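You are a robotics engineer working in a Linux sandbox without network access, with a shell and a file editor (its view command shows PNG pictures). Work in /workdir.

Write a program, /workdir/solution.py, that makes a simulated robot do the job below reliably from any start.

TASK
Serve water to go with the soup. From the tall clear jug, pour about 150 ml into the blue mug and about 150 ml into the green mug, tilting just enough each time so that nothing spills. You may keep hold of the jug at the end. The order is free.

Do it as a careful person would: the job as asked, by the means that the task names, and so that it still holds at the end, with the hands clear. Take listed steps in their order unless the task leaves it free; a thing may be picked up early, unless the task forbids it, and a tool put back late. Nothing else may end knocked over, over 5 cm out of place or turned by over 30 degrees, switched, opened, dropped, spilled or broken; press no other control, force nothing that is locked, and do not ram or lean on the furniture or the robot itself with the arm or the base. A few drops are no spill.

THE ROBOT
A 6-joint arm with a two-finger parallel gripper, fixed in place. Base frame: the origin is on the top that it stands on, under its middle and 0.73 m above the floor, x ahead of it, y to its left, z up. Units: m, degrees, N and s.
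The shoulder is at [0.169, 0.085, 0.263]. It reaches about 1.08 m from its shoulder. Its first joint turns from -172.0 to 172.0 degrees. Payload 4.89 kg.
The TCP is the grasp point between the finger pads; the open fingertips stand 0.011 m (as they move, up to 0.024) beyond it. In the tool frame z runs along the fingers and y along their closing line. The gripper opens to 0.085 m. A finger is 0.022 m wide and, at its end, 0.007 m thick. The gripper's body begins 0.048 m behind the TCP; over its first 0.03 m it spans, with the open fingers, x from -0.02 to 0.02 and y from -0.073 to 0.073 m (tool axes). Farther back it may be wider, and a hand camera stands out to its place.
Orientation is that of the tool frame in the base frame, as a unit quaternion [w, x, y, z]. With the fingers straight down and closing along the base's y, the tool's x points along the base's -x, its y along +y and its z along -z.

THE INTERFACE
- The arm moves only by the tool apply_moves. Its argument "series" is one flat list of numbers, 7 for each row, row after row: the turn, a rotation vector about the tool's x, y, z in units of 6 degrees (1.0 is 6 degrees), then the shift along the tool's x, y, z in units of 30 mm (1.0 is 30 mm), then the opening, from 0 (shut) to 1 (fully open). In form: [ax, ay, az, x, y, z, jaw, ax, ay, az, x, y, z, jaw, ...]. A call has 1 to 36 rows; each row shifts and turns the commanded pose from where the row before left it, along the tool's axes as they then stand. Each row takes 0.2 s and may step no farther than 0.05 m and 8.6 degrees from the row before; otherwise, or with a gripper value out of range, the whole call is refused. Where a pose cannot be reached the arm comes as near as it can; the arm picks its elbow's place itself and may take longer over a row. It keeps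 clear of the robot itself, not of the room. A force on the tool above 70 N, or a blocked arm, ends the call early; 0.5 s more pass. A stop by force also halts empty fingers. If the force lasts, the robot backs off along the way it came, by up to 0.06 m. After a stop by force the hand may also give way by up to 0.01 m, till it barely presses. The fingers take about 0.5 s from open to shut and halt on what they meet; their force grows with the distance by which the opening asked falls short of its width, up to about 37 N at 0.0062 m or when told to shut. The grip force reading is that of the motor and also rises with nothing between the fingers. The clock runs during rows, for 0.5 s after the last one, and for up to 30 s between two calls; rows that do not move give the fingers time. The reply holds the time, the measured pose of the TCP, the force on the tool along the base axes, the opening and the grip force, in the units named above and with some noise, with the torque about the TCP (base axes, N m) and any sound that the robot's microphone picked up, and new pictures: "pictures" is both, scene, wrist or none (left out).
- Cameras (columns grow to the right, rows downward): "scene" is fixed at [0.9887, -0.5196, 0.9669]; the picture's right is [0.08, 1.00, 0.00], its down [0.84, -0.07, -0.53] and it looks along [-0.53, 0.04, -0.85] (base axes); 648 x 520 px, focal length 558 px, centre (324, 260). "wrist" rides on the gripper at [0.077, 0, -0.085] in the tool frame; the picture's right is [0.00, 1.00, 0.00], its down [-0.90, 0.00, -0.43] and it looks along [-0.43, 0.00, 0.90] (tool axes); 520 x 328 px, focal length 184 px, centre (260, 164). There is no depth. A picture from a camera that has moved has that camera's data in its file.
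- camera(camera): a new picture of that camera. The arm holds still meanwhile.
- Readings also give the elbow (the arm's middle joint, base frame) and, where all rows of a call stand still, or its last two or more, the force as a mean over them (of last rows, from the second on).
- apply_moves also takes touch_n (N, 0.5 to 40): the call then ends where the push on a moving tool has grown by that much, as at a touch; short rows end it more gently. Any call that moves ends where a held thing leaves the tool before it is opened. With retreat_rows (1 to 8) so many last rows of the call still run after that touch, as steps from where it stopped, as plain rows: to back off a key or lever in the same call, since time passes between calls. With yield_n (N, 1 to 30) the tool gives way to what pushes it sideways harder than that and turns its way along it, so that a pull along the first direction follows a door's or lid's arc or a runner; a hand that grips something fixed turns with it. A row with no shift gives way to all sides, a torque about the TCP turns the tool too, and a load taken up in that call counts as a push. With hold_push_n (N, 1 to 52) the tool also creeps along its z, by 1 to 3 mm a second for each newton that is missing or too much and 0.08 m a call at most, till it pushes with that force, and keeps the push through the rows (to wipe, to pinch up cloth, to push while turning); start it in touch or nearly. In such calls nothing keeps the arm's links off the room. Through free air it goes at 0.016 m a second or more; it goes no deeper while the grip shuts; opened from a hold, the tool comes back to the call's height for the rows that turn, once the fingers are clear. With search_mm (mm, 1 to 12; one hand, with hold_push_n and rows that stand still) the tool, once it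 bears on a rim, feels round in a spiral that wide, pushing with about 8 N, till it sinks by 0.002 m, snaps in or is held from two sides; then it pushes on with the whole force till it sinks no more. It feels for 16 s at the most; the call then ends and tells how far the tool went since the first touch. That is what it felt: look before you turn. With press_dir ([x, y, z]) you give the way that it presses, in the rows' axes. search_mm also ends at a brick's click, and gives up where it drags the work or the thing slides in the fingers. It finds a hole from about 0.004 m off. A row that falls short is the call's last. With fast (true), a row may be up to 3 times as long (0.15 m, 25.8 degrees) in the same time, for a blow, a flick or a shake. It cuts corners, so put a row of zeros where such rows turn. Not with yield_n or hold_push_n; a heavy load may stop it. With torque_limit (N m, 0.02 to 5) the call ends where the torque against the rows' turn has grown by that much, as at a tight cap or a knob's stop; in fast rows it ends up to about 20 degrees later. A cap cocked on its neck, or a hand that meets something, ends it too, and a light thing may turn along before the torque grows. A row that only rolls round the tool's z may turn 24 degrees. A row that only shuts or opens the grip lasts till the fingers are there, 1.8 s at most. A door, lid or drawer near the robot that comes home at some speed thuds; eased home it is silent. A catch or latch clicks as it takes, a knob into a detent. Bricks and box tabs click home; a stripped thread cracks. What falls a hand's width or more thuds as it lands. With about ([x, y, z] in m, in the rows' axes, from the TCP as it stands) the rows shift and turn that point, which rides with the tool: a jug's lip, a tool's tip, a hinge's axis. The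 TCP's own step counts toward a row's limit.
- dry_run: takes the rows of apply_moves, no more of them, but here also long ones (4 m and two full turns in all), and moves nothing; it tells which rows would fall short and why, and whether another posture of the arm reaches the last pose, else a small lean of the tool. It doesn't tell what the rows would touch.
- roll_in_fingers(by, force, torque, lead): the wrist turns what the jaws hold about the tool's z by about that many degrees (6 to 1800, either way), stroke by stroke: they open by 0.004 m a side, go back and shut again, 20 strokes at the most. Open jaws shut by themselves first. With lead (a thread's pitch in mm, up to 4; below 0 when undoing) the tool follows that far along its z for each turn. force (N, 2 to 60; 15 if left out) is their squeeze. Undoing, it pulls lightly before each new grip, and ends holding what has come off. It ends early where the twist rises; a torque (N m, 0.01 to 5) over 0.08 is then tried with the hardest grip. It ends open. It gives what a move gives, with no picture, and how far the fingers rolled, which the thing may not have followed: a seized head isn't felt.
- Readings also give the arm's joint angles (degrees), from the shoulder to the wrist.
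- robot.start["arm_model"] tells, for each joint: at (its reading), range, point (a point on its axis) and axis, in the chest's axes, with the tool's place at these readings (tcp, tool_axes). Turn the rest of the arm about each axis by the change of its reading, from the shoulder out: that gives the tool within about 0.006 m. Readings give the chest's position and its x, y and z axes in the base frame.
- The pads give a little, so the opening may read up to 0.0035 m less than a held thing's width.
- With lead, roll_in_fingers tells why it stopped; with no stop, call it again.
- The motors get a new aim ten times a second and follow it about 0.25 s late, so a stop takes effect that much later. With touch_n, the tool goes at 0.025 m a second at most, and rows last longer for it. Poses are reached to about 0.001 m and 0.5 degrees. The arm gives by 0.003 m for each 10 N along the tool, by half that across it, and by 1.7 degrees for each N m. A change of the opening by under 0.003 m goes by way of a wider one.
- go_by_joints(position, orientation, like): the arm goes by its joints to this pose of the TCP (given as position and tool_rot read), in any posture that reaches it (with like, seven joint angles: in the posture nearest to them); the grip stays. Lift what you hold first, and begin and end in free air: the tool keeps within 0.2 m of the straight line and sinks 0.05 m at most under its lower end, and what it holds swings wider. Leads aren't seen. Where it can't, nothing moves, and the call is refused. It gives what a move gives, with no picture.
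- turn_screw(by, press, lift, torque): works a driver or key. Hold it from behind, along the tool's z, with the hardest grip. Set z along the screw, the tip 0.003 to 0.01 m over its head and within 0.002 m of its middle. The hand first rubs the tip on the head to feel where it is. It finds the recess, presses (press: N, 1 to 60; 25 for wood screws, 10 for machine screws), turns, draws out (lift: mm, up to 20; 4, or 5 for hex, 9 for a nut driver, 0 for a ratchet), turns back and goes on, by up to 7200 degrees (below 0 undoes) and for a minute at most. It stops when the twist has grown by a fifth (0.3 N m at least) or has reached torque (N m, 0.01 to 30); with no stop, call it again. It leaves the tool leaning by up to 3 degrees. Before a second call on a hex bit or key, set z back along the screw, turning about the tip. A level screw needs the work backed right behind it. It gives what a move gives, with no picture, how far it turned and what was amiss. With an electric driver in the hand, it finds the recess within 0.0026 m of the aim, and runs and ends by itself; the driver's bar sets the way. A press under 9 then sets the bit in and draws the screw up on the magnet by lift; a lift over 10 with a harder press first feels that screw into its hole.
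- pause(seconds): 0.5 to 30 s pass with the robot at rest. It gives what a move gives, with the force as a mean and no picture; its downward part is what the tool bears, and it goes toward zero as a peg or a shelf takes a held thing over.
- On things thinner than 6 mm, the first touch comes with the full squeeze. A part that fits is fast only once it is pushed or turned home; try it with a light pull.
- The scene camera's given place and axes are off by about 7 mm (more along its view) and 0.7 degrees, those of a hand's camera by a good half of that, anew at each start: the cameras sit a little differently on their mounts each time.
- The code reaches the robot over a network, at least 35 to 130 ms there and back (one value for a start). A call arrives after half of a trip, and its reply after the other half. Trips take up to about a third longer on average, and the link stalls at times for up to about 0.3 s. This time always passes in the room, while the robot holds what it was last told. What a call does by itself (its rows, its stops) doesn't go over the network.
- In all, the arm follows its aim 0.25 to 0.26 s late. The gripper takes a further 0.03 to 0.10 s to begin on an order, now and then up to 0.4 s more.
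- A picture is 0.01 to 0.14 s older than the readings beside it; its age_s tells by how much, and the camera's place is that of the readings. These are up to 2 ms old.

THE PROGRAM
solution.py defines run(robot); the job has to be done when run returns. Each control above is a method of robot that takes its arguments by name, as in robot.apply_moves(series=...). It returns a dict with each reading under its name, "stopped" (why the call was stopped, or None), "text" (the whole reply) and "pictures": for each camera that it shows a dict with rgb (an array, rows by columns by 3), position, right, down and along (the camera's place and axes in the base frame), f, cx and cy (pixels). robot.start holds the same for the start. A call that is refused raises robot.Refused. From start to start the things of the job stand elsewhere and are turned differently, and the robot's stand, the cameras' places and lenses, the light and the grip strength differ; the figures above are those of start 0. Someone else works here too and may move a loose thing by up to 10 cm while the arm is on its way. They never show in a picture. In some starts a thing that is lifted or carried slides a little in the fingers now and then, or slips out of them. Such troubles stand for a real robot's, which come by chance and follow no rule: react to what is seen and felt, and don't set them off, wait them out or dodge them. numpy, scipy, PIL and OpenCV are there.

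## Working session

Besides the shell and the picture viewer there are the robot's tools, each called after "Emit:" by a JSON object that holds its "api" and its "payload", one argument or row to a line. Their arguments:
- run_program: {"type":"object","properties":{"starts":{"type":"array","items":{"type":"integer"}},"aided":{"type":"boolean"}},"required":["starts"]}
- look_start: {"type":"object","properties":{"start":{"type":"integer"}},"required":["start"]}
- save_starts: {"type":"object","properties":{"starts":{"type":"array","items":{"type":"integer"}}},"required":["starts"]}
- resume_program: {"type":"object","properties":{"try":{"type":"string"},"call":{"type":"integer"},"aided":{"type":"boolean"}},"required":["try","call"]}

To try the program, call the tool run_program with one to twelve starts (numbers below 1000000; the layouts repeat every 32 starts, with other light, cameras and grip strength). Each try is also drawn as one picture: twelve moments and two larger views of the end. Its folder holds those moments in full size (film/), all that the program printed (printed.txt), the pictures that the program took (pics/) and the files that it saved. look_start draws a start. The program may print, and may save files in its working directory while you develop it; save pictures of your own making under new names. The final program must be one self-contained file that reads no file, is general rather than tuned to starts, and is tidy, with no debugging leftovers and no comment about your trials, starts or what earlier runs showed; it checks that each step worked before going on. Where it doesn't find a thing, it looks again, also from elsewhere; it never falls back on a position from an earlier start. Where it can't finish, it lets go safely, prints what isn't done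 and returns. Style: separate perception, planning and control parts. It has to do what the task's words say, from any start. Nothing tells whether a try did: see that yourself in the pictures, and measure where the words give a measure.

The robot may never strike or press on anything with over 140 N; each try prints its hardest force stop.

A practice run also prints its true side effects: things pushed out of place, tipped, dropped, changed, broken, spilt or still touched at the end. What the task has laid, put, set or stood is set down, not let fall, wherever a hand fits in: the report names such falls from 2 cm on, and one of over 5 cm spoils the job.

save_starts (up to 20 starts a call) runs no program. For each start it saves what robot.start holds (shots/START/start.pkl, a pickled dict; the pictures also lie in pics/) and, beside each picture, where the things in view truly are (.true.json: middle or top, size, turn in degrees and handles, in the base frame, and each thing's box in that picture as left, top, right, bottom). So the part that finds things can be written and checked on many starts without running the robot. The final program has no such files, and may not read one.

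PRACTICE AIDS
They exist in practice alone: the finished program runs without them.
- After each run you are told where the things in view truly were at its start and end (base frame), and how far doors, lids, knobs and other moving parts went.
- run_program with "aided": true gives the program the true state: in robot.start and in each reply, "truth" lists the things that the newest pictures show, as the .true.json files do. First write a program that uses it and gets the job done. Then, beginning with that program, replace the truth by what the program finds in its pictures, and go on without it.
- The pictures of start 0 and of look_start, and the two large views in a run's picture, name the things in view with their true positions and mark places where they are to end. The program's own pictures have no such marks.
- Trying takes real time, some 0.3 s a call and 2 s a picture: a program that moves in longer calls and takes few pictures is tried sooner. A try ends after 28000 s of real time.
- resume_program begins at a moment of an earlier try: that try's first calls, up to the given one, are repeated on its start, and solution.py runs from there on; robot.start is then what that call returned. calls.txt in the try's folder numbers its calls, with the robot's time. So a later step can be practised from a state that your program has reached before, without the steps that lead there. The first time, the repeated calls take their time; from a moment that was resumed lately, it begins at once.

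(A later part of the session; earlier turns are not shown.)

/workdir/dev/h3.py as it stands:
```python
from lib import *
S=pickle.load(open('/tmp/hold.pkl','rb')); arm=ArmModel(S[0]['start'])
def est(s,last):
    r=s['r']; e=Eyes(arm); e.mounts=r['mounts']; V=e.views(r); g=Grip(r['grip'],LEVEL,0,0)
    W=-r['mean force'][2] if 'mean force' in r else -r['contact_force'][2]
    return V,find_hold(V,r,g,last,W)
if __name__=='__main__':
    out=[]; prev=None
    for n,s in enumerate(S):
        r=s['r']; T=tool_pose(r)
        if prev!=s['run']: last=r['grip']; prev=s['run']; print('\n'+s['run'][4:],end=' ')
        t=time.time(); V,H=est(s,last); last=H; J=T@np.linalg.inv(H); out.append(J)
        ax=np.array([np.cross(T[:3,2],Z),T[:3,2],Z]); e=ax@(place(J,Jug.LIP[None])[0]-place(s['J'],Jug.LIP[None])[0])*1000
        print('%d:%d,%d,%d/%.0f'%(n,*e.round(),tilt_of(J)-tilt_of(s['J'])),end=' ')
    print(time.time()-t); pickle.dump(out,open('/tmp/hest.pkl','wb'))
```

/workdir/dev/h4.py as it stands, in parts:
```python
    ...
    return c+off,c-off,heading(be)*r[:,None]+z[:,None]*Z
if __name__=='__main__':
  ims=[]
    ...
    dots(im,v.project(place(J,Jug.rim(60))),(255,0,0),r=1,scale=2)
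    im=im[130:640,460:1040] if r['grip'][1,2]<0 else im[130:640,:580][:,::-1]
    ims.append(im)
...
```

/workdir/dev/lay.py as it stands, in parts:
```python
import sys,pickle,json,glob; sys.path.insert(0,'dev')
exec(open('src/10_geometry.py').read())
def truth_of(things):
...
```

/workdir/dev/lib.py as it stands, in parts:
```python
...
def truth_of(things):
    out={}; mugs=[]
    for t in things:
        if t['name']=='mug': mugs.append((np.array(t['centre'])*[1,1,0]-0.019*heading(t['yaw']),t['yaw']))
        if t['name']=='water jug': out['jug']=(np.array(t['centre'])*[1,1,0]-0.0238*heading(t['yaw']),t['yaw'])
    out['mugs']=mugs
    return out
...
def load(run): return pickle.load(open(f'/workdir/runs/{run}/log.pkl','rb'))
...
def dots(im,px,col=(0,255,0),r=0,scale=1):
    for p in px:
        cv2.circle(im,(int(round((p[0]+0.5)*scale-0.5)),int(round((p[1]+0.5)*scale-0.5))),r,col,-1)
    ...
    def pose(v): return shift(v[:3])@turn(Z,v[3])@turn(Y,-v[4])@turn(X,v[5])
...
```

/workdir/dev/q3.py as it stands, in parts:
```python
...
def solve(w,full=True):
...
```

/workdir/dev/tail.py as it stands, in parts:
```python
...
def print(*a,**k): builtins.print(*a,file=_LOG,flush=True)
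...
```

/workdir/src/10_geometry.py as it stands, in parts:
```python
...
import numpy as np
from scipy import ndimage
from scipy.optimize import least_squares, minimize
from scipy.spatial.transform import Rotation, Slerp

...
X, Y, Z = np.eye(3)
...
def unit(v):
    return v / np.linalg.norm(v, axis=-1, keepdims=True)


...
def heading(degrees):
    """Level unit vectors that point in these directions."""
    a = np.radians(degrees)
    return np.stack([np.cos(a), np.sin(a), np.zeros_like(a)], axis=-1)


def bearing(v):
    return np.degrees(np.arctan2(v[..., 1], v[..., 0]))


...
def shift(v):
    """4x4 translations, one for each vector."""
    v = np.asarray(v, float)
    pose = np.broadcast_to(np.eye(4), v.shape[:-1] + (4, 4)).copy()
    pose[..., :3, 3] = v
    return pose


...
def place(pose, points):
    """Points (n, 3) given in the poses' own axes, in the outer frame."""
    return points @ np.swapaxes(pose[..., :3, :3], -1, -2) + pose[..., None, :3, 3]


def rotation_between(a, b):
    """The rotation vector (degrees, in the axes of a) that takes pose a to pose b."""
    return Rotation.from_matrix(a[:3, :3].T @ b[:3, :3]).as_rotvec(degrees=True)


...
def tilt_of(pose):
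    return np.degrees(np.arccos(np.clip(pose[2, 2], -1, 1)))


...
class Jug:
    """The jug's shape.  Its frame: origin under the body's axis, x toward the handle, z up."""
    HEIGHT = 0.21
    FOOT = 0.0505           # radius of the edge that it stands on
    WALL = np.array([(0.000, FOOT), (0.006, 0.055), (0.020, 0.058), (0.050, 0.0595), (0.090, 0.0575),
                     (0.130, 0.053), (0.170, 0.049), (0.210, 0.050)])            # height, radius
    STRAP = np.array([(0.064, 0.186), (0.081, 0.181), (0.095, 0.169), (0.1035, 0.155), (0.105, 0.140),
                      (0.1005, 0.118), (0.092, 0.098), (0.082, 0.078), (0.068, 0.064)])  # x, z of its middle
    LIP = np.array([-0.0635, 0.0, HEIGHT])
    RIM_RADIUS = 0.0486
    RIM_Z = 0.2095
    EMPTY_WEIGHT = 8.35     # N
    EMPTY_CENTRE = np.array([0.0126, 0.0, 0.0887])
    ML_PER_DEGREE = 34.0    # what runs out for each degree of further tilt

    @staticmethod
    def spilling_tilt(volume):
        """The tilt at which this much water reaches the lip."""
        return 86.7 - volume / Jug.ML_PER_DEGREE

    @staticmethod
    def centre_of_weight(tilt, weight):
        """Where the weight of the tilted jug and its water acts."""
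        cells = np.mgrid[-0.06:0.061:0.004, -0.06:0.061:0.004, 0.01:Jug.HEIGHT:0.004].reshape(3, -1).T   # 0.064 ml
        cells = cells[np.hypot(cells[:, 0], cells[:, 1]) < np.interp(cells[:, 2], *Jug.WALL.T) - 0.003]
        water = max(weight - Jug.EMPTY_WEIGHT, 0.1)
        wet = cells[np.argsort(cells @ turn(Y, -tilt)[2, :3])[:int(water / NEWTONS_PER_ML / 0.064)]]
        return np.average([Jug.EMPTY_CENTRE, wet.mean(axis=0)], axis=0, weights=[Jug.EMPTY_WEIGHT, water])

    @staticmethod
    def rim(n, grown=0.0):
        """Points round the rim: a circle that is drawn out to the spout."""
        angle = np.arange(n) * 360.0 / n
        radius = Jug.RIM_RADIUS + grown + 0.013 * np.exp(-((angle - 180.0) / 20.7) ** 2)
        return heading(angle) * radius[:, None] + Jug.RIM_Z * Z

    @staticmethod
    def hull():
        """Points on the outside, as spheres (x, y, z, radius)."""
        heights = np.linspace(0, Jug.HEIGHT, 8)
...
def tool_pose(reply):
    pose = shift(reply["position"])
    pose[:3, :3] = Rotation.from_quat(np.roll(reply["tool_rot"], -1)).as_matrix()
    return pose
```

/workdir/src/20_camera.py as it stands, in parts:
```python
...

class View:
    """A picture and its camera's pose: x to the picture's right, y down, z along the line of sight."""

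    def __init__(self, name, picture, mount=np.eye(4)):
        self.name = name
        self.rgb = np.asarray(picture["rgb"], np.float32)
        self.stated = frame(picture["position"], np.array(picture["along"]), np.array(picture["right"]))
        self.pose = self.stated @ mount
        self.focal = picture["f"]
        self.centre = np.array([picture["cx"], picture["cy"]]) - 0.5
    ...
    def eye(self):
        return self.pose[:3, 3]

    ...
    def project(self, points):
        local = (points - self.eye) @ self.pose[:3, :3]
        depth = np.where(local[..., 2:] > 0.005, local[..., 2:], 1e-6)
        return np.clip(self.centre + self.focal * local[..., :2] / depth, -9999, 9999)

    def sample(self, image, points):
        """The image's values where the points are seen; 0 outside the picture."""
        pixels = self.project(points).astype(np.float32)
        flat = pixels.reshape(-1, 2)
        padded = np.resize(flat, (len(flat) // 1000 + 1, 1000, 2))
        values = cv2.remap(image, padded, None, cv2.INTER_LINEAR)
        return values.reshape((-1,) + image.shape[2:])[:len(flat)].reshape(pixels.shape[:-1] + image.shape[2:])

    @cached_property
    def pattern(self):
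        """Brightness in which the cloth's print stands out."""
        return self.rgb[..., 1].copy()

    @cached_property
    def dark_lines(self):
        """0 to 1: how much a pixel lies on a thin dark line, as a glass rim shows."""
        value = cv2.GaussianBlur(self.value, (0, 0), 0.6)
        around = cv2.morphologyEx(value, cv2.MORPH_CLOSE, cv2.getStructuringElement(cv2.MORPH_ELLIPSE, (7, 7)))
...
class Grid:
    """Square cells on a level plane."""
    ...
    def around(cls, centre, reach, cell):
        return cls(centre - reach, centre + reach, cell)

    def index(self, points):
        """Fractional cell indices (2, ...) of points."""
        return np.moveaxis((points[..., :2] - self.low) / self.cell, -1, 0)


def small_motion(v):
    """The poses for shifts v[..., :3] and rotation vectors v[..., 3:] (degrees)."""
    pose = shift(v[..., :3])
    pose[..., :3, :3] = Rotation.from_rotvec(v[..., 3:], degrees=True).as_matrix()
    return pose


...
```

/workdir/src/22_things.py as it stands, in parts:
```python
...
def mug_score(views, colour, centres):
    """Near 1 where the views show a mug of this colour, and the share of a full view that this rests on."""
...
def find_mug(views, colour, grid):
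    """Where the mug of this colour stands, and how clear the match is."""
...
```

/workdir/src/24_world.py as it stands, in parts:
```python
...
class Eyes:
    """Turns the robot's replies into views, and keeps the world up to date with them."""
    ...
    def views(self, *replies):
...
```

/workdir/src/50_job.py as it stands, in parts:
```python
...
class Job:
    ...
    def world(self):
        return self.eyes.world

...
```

View /workdir/v/a.jpg

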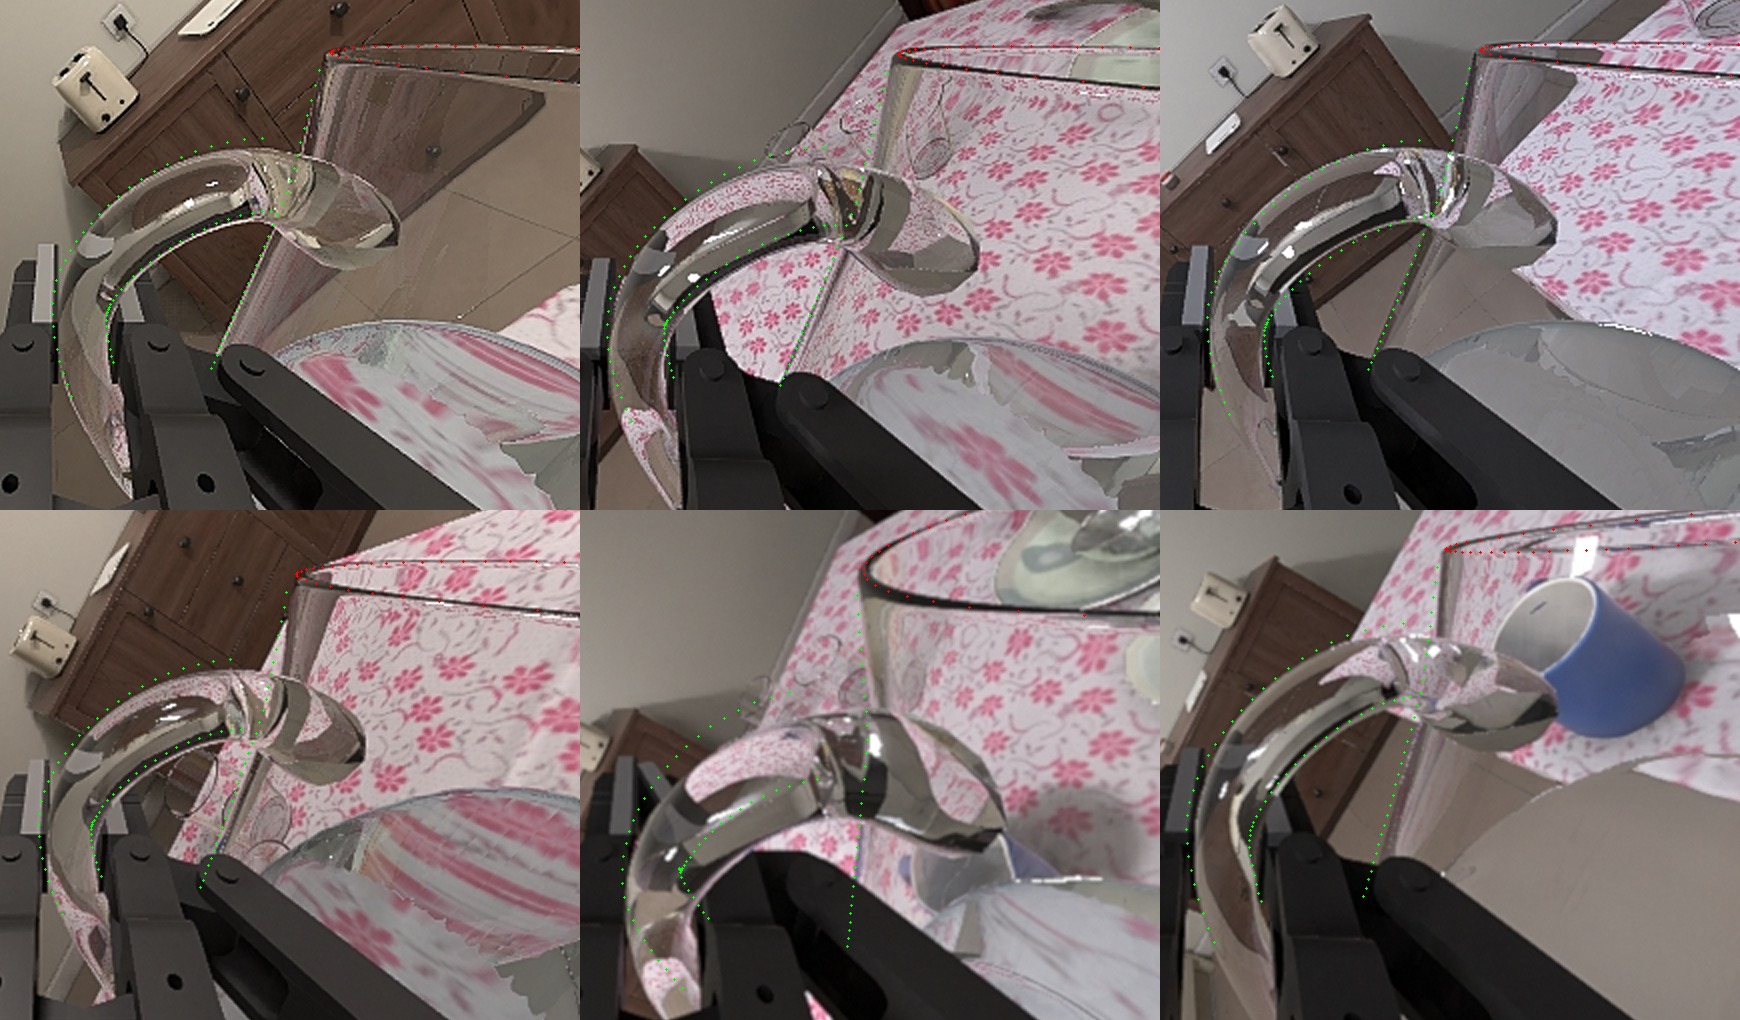

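```bash
cd /workdir && python - <<'E'
p='src/20_camera.py'; s=open(p).read()
a=s.index('    @cached_property\n    def ridges'); b=s.index('    @cached_property\n    def colours')
s=s[:a]+'''    def _by_direction(self, image, measure):
        """For each of eight directions: how far a measure of the image, drawn out that way, exceeds its local mean."""
        image = np.log(cv2.GaussianBlur(image, (0, 0), 0.6) + 15)
        maps = []
        for angle in np.arange(8) * 22.5:
            drawn = sum(slid(image, k * heading(angle)) for k in range(-3, 4)) / 7
            strength = np.tanh(measure(lambda k: slid(drawn, k * heading(angle + 90)) - drawn))
            maps.append((strength - cv2.blur(strength, (21, 21))) * self.open)
        return np.array(maps, np.float32)

    @cached_property
    def ridges(self):
        """How much a pixel lies on a dark or a bright line, by the line's direction."""
        def depth(rise):
            sides = np.array([[rise(-k), rise(k)] for k in (2, 4)])
            return np.maximum(sides.min(axis=1), -0.6 * sides.max(axis=1)).max(axis=0).clip(0) / 0.12

        return self._by_direction(self.value, depth)

    @cached_property
    def edges(self):
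        """How much a pixel lies on an edge, by the edge's direction."""
        return self._by_direction(self.rgb, lambda rise: np.abs(rise(1) - rise(-1)).mean(axis=2) / 0.12)

'''+s[b:]
s=s.replace('''class View:
''','''def slid(image, step):
    motion = np.float32([[1, 0, step[0]], [0, 1, step[1]]])
    return cv2.warpAffine(image, motion, image.shape[1::-1], borderMode=cv2.BORDER_REPLICATE)


class View:
''',1)
open(p,'w').write(s)
p='src/10_geometry.py'; s=open(p).read()
s=s.replace('from scipy import ndimage\n','from scipy import ndimage\nfrom scipy.interpolate import CubicSpline\n')
s=s.replace('''    LIP = np.array''','''    STRAP_SECTION = (0.0075, 0.011)     # half its thickness and half its width
    LIP = np.array''')
s=s.replace('''    @staticmethod
    def hull():''','''    @staticmethod
    def outlines(eye):
        """Curves that are seen as edges from this point beside the handle: the strap's two sides and the wall."""
        strap, marks = CubicSpline(range(len(Jug.STRAP)), np.insert(Jug.STRAP, 1, 0.0, axis=1)), np.linspace(0, 4, 25)
        middle, outward = strap(marks), unit(np.cross(strap(marks, 1), Y))
        axes = np.stack([Jug.STRAP_SECTION[0] * outward, Jug.STRAP_SECTION[1] * Y + 0 * outward], axis=1)
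        across = np.cross(strap(marks, 1), middle - eye) * -np.sign(eye[1])
        bulge = np.einsum("nk,nki->ni", unit(np.einsum("nki,ni->nk", axes, across)), axes)
        curves = [middle + bulge, (middle - bulge)[:16]]
        for heights in (np.linspace(0.105, 0.155, 14), np.linspace(0.190, 0.206, 8)):
            radii = np.interp(heights, *Jug.WALL.T)
            side = bearing(eye) - np.sign(eye[1]) * np.degrees(np.arccos(radii / np.hypot(*eye[:2])))
            curves.append(heading(side) * radii[:, None] + heights[:, None] * Z)
        return curves

    @staticmethod
    def hull():''')
open(p,'w').write(s)
E
cat > src/23_hold.py <<'E'


def blurred_maps(maps, blur):
    return np.array([cv2.GaussianBlur(image, (0, 0), blur) for image in maps]) * (1 + blur / 2)


def evidence(view, maps, jugs, curve):
    """For each pose of the jug: along how many pixels the view's maps bear out this curve on it."""
    pixels = view.project(place(jugs, curve))
    steps = np.gradient(pixels, axis=-2)
    ways = np.round(bearing(steps) / 22.5).astype(int) % 8
    column, row = np.moveaxis(pixels.round().astype(int), -1, 0)
    inside = (column >= 0) & (column < maps.shape[2]) & (row >= 0) & (row < maps.shape[1])
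    lengths = np.minimum(np.linalg.norm(steps, axis=-1), 6) * inside
    return np.sum(maps[ways, row * inside, column * inside] * lengths, axis=-1)


def held_jug_score(view, blur, likely):
    """A function that tells how well the view bears out poses of the jug that lie near the likely one."""
    ridges = blurred_maps(view.ridges, blur)
    outlines = Jug.outlines(place(np.linalg.inv(likely), view.eye[None])[0]) if view.name == "wrist" else []
    edges = blurred_maps(view.edges, blur) if outlines else None

    def score(jugs):
        sight = view.eye - place(jugs, Jug.RIM_Z * Z[None])[:, 0]
        width = view.focal * 2 * Jug.RIM_RADIUS * np.abs(np.sum(sight * jugs[:, :3, 2], -1)) / np.sum(sight ** 2, -1)
        share = np.clip(0.6 + width / 12, 0, 1)         # seen edge on, the rim's halves are one line
        return (share * evidence(view, ridges, jugs, JUG_RIMS[0])
                + sum(evidence(view, edges, jugs, curve) for curve in outlines))

    return score


def find_hold(views, reply, grip, last, weight):
    """The tool's pose in the held jug's frame, from the jug's image, the wrist's torque and the way straps slide."""
    tool, torque = tool_pose(reply), np.array(reply["wrist_torque"])
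    spread = np.array([0.0015, 0.008, 0.004, 4.0, 6.0, 4.0])
    centre = Jug.centre_of_weight(tilt_of(tool @ np.linalg.inv(last)), weight)

    def holds(v):
        motion = small_motion(v * spread)
        motion[:, :3, 3] += last[:3, 3] - motion[:, :3, :3] @ last[:3, 3]
        return motion @ last

    def unlikelihood(v, hold, jugs):
        lever = place(jugs, centre[None])[:, 0] - tool[:3, 3]
        pitch = -np.degrees(np.arcsin(hold[:, 0, :3] @ grip.pose[2, :3]))
        x, z = hold[:, 0, 3], hold[:, 2, 3]
        misfits = np.c_[v, (np.cross(lever, -weight * Z) - torque)[:, :2] / 0.03,
                        (x - np.interp(z, (0.11, 0.14, 0.155, 0.17), (0.099, 0.104, 0.103, 0.096))) / 0.002,
                        (z - HOOK_POINT[2] - 0.0006 * pitch) / 0.004]
        return 3 * np.log1p(misfits ** 2 / 6).sum(axis=1)

    random = np.random.default_rng(0)
    v, best = random.standard_t(4, (6000, 6)), np.zeros((1, 6))
    for blur, step in ((4, 0.3), (3, 0.25), (2, 0.2), (1.5, 0.12), (1, 0.07), (0.7, 0.04), (0.7, 0.0)):
        hold = holds(v)
        jugs, likely = tool @ np.linalg.inv(hold), tool @ np.linalg.inv(holds(best)[0])
        scores = sum(held_jug_score(view, blur, likely)(jugs) for view in views) / 10 - unlikelihood(v, hold, jugs)
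        best = v[np.argsort(-scores)[:int(500 * step) + 1]]
        v = np.vstack([best, best[random.integers(len(best), size=2000)] + random.normal(0, step, (2000, 6))])
    return holds(best)[0]
E
cd dev; export OMP_NUM_THREADS=1; python h3.py; cat > h5.py <<'E'
from h3 import *
E=pickle.load(open('/tmp/hest.pkl','rb'))
D=[]
for n,s in enumerate(S):
    if n in (52,53,66,67) or n%2: continue
    r=s['r']; v=View('wrist',r['pictures']['wrist'],r['mounts']['wrist']); D.append((v,blurred_maps(v.edges,1.2),E[n]))
S0=Jug.STRAP.copy(); W0=Jug.WALL.copy()
def prof(k,lo,hi):
    out=[]
    for d in np.arange(-8,8.1,1):
        t=0
        for v,m,J in D:
            c=Jug.outlines(place(np.linalg.inv(J),v.eye[None])[0])[k][lo:hi]
            px=v.project(place(J,c)); st=np.gradient(px,axis=0); nn=unit(np.c_[st[:,1],-st[:,0]])*np.sign(place(np.linalg.inv(J),v.eye[None])[0][1]); q=(px+d*nn).round().astype(int)
            ok=(q[:,0]>=0)&(q[:,0]<520)&(q[:,1]>=0)&(q[:,1]<328)
            t+=np.mean(m[np.round(bearing(st)/22.5).astype(int)%8,q[:,1]*ok,q[:,0]*ok]*ok)
        out.append(t/len(D))
    print(k,lo,hi,(np.array(out)*100).round().astype(int))
for a in range(0,25,5): prof(0,a,a+5)
for a in range(0,16,4): prof(1,a,a+4)
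prof(2,0,7);prof(2,7,14);prof(3,0,8)
E
python h5.py
```

```text
start0 0:0,0,1/-0 1:1,3,2/-0 2:1,-1,3/-1 3:1,0,1/-0 4:2,-1,3/-1 5:1,-2,2/-1 6:1,-2,0/0 
start1 7:2,1,-1/1 8:1,2,0/0 9:1,-4,2/-1 10:-1,-4,2/-1 11:-2,-3,1/-1 12:-1,1,1/-0 13:-1,-6,1/-0 
start2 14:-1,7,1/-0 15:0,-2,0/-0 16:1,-1,1/-0 17:2,-2,2/-0 18:2,-3,2/-0 19:2,-4,0/0 20:1,0,1/0 
start5 21:1,1,1/-1 22:0,-4,2/-1 23:1,-1,2/-1 24:1,-4,3/-1 25:2,-5,3/-0 26:-2,-17,2/1 27:0,-13,2/-0 
start8 28:3,-2,0/0 29:1,-4,1/-0 30:0,-6,-1/-0 31:-2,-18,3/-2 32:1,-10,4/-2 33:1,-8,2/-0 34:2,-2,2/-0 
start13 35:2,2,2/-1 36:1,2,0/0 37:1,1,3/-1 38:1,-2,1/-1 39:1,-2,1/-1 40:0,-6,1/-0 41:1,-3,2/-0 
start23 42:2,-2,2/-1 43:2,1,1/0 44:2,1,1/-0 45:1,-7,-5/5 46:-1,-8,0/1 
start25 47:0,-3,1/-0 48:-1,-4,1/-0 49:-2,-3,0/0 50:-2,-3,-1/1 51:6,19,-13/7 52:-12,35,-9/11 53:-6,29,-27/15 
start27 54:-1,-5,0/0 55:-1,1,1/0 56:-2,-3,2/-1 57:0,-11,-1/1 58:-1,0,-1/0 59:-1,0,2/-1 60:-2,-2,3/-1 
start30 61:0,-3,-1/1 62:-1,1,1/-0 63:-1,-2,2/-1 64:-2,-2,0/0 65:-2,-3,1/-0 66:-13,46,-8/10 67:-6,33,-28/16 
start23 68:2,0,2/-1 69:2,-7,0/-0 70:3,-4,1/-0 71:5,-4,3/-1 72:2,0,0/-0 73:2,0,2/-1 74:4,2,3/-1 75:4,-2,2/-1 76:2,-3,0/0 77:1,3,0/0 78:4,-1,4/-2 
start23 79:1,-1,-1/1 80:2,-2,1/-1 81:3,1,2/-1 82:3,-2,2/-1 83:2,-2,1/-0 84:3,2,1/-0 85:3,0,1/-0 86:2,-3,2/-0 87:2,-2,2/-1 88:3,0,2/-1 89:0,-4,-3/1 3.1371212005615234
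0 0 5 [ -8 -11 -14 -16 -18 -19 -16  -7   5  20  31  36  34  27  17   7  -2]
0 5 10 [-19 -22 -24 -23 -17  -5  11  31  41  39  32  23  17  10   3  -2  -6]
0 10 15 [-19 -21 -21 -19 -12   1  18  32  37  33  24  18  12   5   0  -3  -8]
0 15 20 [-13 -13 -10  -6   0   6  13  21  27  27  24  17  10   3  -4  -8 -13]
0 20 25 [ -9 -14 -15 -12  -7  -2   5  12  17  19  18  16  13  10   6   1  -6]
1 0 4 [ -5  -5  -5  -5  -4  -2   4  13  21  25  24  21  14   5  -4 -10 -13]
1 4 8 [-22 -10   2   9  15  21  29  38  40  34  22   8  -5 -14 -19 -20 -20]
1 8 12 [-11  -1   7  15  20  25  29  30  27  15   1  -8 -14 -15 -16 -15 -13]
1 12 16 [-3  2  6  8  9 11 12 11  8  3 -1 -2 -2 -2 -2 -2 -2]
2 0 7 [ -7  -3   4  12  17  18  17  20  22  18   8  -2 -11 -15 -16 -15 -13]
2 7 14 [  1  10  18  23  22  20  23  29  29  17   1 -11 -18 -20 -19 -17 -15]
3 0 8 [ -2  -1   1   4   8  15  27  39  43  32  12  -5 -14 -17 -18 -16 -15]
```

```bash
cd /workdir && python - <<'E'
p='src/10_geometry.py'; s=open(p).read()
s=s.replace('(0.064, 0.186), (0.081, 0.181)','(0.064, 0.1847), (0.081, 0.1808)')
open(p,'w').write(s)
p='src/23_hold.py'; s=open(p).read()
a=s.index('def find_hold')
s=s[:a]+'''SLIPS = np.array([      # the tool's usual shifts and turns on the strap, in the jug's axes
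    (-0.001, 0, 0.005, 0, -7.0, 0),                                     # along it
    (0, 0.008, 0, 0, 0, 0),                                             # across it
    (0, 0, 0, 5.0, 0, 3.4),                                             # about the line to the centre of weight
    (0, 0, 0, -1.7, 0, 2.5), (0.0015, 0, 0, 0, 0, 0), (0, 0, 0.003, 0, 0, 0)])      # play


def find_hold(views, reply, grip, last, weight):
    """The tool's pose in the held jug's frame, from the jug's image, the wrist's torque and the way straps slip."""
    tool, torque = tool_pose(reply), np.array(reply["wrist_torque"])
    centre = Jug.centre_of_weight(tilt_of(tool @ np.linalg.inv(last)), weight)
    turned = grip.pose[:3, :3] @ rotation_between(grip.pose, last)
    before = np.linalg.solve(SLIPS.T, np.r_[last[:3, 3] - grip.pose[:3, 3], turned])

    def holds(slips):
        return shift(grip.pose[:3, 3]) @ small_motion(slips @ SLIPS) @ shift(-grip.pose[:3, 3]) @ grip.pose

    def unlikelihood(slips, jugs):
        lever = place(jugs, centre[None])[:, 0] - tool[:3, 3]
        misfits = np.c_[(slips - before)[:, :3], slips[:, 2] / 1.5, slips[:, 3:],
                        (np.cross(lever, -weight * Z) - torque)[:, :2] / 0.03]
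        return 3 * np.log1p(misfits ** 2 / 6).sum(axis=1)

    random = np.random.default_rng(0)
    slips, best = before * (1, 1, 1, 0, 0, 0) + random.normal(0, 1, (9000, 6)), before[None]
    slips[:4000, 0] = random.uniform(-1, 6, 4000)
    for blur, step in ((4, 0.3), (3, 0.25), (2, 0.2), (1.5, 0.12), (1, 0.07), (0.7, 0.04), (0.7, 0.0)):
        jugs, likely = tool @ np.linalg.inv(holds(slips)), tool @ np.linalg.inv(holds(best)[0])
        scores = sum(held_jug_score(view, blur, likely)(jugs) for view in views) / 10 - unlikelihood(slips, jugs)
        best = slips[np.argsort(-scores)[:int(500 * step) + 1]]
        slips = np.vstack([best, best[random.integers(len(best), size=2000)] + random.normal(0, step, (2000, 6))])
    return holds(best)[0]
'''
open(p,'w').write(s)
E
cd dev; export OMP_NUM_THREADS=1; python - <<'E'
s=open('h4.py').read()
a=s.index('def outlines'); b=s.index("if __name__")
s=s[:a]+'outlines=Jug.outlines\n'+s[b:]
s=s.replace("    im=im[130:640","    dots(im,v.project(place(s['J'],Jug.rim(30))),(0,128,255),r=2,scale=2)\n    im=im[130:640")
open('h4.py','w').write(s)
E
python h3.py
```

```text
start0 0:1,0,0/0 1:1,2,2/-0 2:2,-2,3/-1 3:1,0,1/-0 4:2,0,3/-1 5:1,0,2/-1 6:1,-2,0/0 
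start1 7:1,1,0/0 8:1,2,0/-0 9:1,-3,1/-1 10:-1,-1,2/-1 11:-1,-3,1/-0 12:-1,2,1/-0 13:-2,-5,1/-0 
start2 14:-1,6,2/-0 15:1,-3,1/-1 16:1,-1,1/-1 17:2,1,1/-0 18:1,-3,1/0 19:2,-5,1/0 20:1,-1,1/0 
start5 21:1,1,1/-1 22:0,-3,1/-0 23:1,-2,2/-1 24:2,-2,2/-1 25:2,-3,2/-1 26:1,-3,1/0 27:1,-1,2/-1 
start8 28:3,-3,1/-0 29:0,-4,1/-0 30:0,-6,-2/1 31:2,-4,1/-0 32:2,-2,2/-1 33:2,-5,2/-0 34:2,-2,2/-0 
start13 35:2,1,2/-1 36:0,2,1/-0 37:1,1,2/-1 38:1,-2,1/-1 39:1,-2,1/-1 40:0,-7,1/-0 41:1,-3,1/-0 
start23 42:2,-2,2/-1 43:1,0,1/-0 44:2,1,0/0 45:1,1,1/-0 46:1,-1,2/-0 
start25 47:-1,-3,1/-1 48:-1,-4,1/0 49:-2,-4,0/0 50:-2,-8,-1/1 51:6,21,-15/7 52:-7,21,-4/6 53:-2,-1,2/-1 
start27 54:-1,-4,0/0 55:-2,-1,1/-0 56:-2,-2,1/-0 57:-1,0,2/-0 58:-1,0,0/-0 59:-1,0,2/-1 60:-3,-3,4/-1 
start30 61:1,-2,-1/1 62:-1,0,1/-1 63:-2,-3,2/-1 64:-3,-2,1/0 65:-3,-4,1/-0 66:-1,-1,1/-1 67:-1,1,1/-1 
start23 68:2,-1,2/-1 69:2,-7,0/-0 70:5,-6,2/-1 71:4,-5,3/-1 72:3,-1,-1/-0 73:3,-1,2/-1 74:4,-1,3/-1 75:4,-4,1/-0 76:2,-2,0/-0 77:1,2,-1/1 78:4,-1,4/-2 
start23 79:0,-2,0/0 80:1,0,1/0 81:3,-2,2/-1 82:3,-3,2/-1 83:2,-2,1/-0 84:3,1,1/-1 85:2,1,1/-0 86:1,-4,2/-0 87:2,-2,2/-0 88:2,0,3/-1 89:0,7,5/1 2.0156214237213135
```

```bash
cd /workdir/dev; export OMP_NUM_THREADS=1; python h4.py 50 51 52
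```

```text
(no output)
```

View /workdir/v/a.jpg

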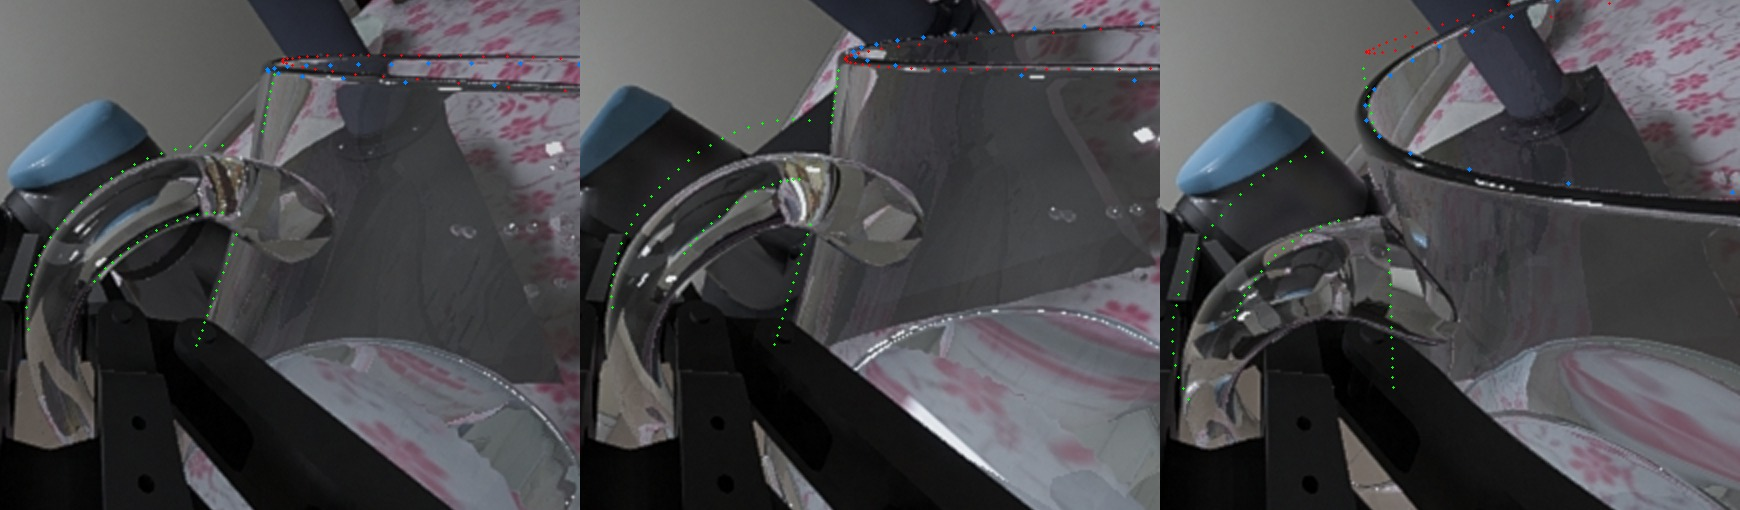

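```bash
cd /workdir && python - <<'E'
p='src/20_camera.py'; s=open(p).read()
s=s.replace("maps.append((strength - cv2.blur(strength, (21, 21))) * self.open)\n        return np.array(maps, np.float32)","maps.append(strength - cv2.blur(strength, (21, 21)))\n        return np.array(maps, np.float32) * (1 if self.name == \"wrist\" else self.open)")
open(p,'w').write(s)
E
cd dev; export OMP_NUM_THREADS=1; cat > h6.py <<'E'
from h3 import *
from multiprocessing import Pool
def one(a):
    n,mode=a; s=S[n]; r=s['r']; T=tool_pose(r)
    last=r['grip'] if mode==0 or S[n-1]['run']!=s['run'] else np.linalg.inv(S[n-1]['J'])@tool_pose(S[n-1]['r'])
    V,H=est(s,last); J=T@np.linalg.inv(H)
    ax=np.array([np.cross(T[:3,2],Z),T[:3,2],Z]); e=ax@(place(J,Jug.LIP[None])[0]-place(s['J'],Jug.LIP[None])[0])*1000
    return np.r_[e,tilt_of(J)-tilt_of(s['J'])],J
if __name__=='__main__':
  with Pool(2) as p:
    for mode in (1,0):
        R=p.map(one,[(n,mode) for n in range(len(S))]); e=np.array([r[0] for r in R]); pickle.dump([r[1] for r in R],open('/tmp/hest.pkl','wb'))
        print('mode',mode,'median',np.median(e,0).round(1),'mad',np.median(np.abs(e-np.median(e,0)),0).round(1),{n:e[n].round().astype(int).tolist() for n in range(len(S)) if np.linalg.norm(e[n,:3])>8})
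E
python h6.py
```

```text
mode 1 median [ 1.  -1.1  1.4 -0.4] mad [1.3 1.7 0.7 0.3] {52: [-3, -7, -2, 2]}
mode 0 median [ 1.  -1.2  1.2 -0.4] mad [1.3 1.6 0.7 0.3] {52: [-2, -14, -3, 2], 89: [-4, -4, -6, 4]}
```

```bash
cd /workdir/dev; export OMP_NUM_THREADS=1; cat > m1.py <<'E'
from h3 import *
prev=None
for n,s in enumerate(S):
    if s['run'][:3]!='012': continue
    r=s['r']
    if prev!=s['run']:
        prev=s['run']; w=pickle.load(open(f'/workdir/runs/{prev}/world.pkl','rb')); tr=[m[0] for m in truth_of(load(prev)[0]['truth'])['mugs']]; print('\n'+prev[4:],[round(1000*min(np.linalg.norm(c-t) for t in tr)) for c in w['mugs'].values()],end=' ')
    e=Eyes(arm); e.mounts=r['mounts']; V=e.views(r); lip=place(s['J'],Jug.LIP[None])[0]
    for c,k in w['mugs'].items():
        ce,sc=find_mug(V,c,Grid.around(k,0.2,0.01)); over=np.linalg.norm((lip-k)[:2])<0.04
        d=-1 if ce is None else np.linalg.norm(ce-k)*1000
        if over or (sc>0.25 and d>10): print('%d%s%s:%.2f/%.2f/%.0f'%(n,c[0],'' if over else '!',sc,mug_score(V,c,k)[0],d),end=' ')
E
python m1.py; python -c "import scipy;print(scipy.__version__)"
```

```text
start0 [4, 3] 1b:0.73/0.69/1 2b:0.57/0.54/2 3g:0.58/0.56/2 4g:0.59/0.57/2 5g:0.59/0.57/2 
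start1 [3, 2] 8b:0.61/0.59/3 9b:0.61/0.59/3 10g:0.64/0.64/2 11g:0.65/0.63/3 12g:0.65/0.62/3 
start2 [1, 2] 15b:0.77/0.75/3 16b:0.78/0.77/2 17g:0.69/0.68/6 18g:0.69/0.68/6 19g:0.70/0.68/6 
start5 [2, 8] 22b:0.81/0.77/3 23b:0.81/0.77/4 24g:0.79/0.77/2 25g:0.61/0.53/6 26g:0.77/0.76/1 
start8 [3, 4] 29b:0.42/0.41/2 30b:0.32/0.29/9 31g:0.06/0.02/79 32g:0.03/0.01/62 33g:0.03/0.00/32 
start13 [2, 2] 36g:0.62/0.55/4 37g:0.60/0.52/4 38b:0.69/0.67/3 39b:0.68/0.65/3 40b:0.69/0.66/4 
start23 [4, 3] 43b:0.65/0.62/3 44b:0.65/0.61/3 45b:0.64/0.61/2 
start25 [3, 2] 47g!:0.27/0.24/23 48b:0.77/0.76/1 49b:0.76/0.75/1 50g:0.70/0.69/2 51g:0.68/0.65/2 52g:0.70/0.69/2 53b:0.00/-0.00/-1 
start27 [3, 3] 55b:0.66/0.63/2 56b:0.66/0.62/2 57g:0.29/0.25/5 58g:0.14/0.09/9 59g:0.16/0.12/9 
start30 [4, 5] 62b:0.79/0.78/1 63b:0.79/0.78/1 64g:0.49/0.41/3 65g:0.48/0.40/3 66g:0.59/0.54/2 1.16.1
```

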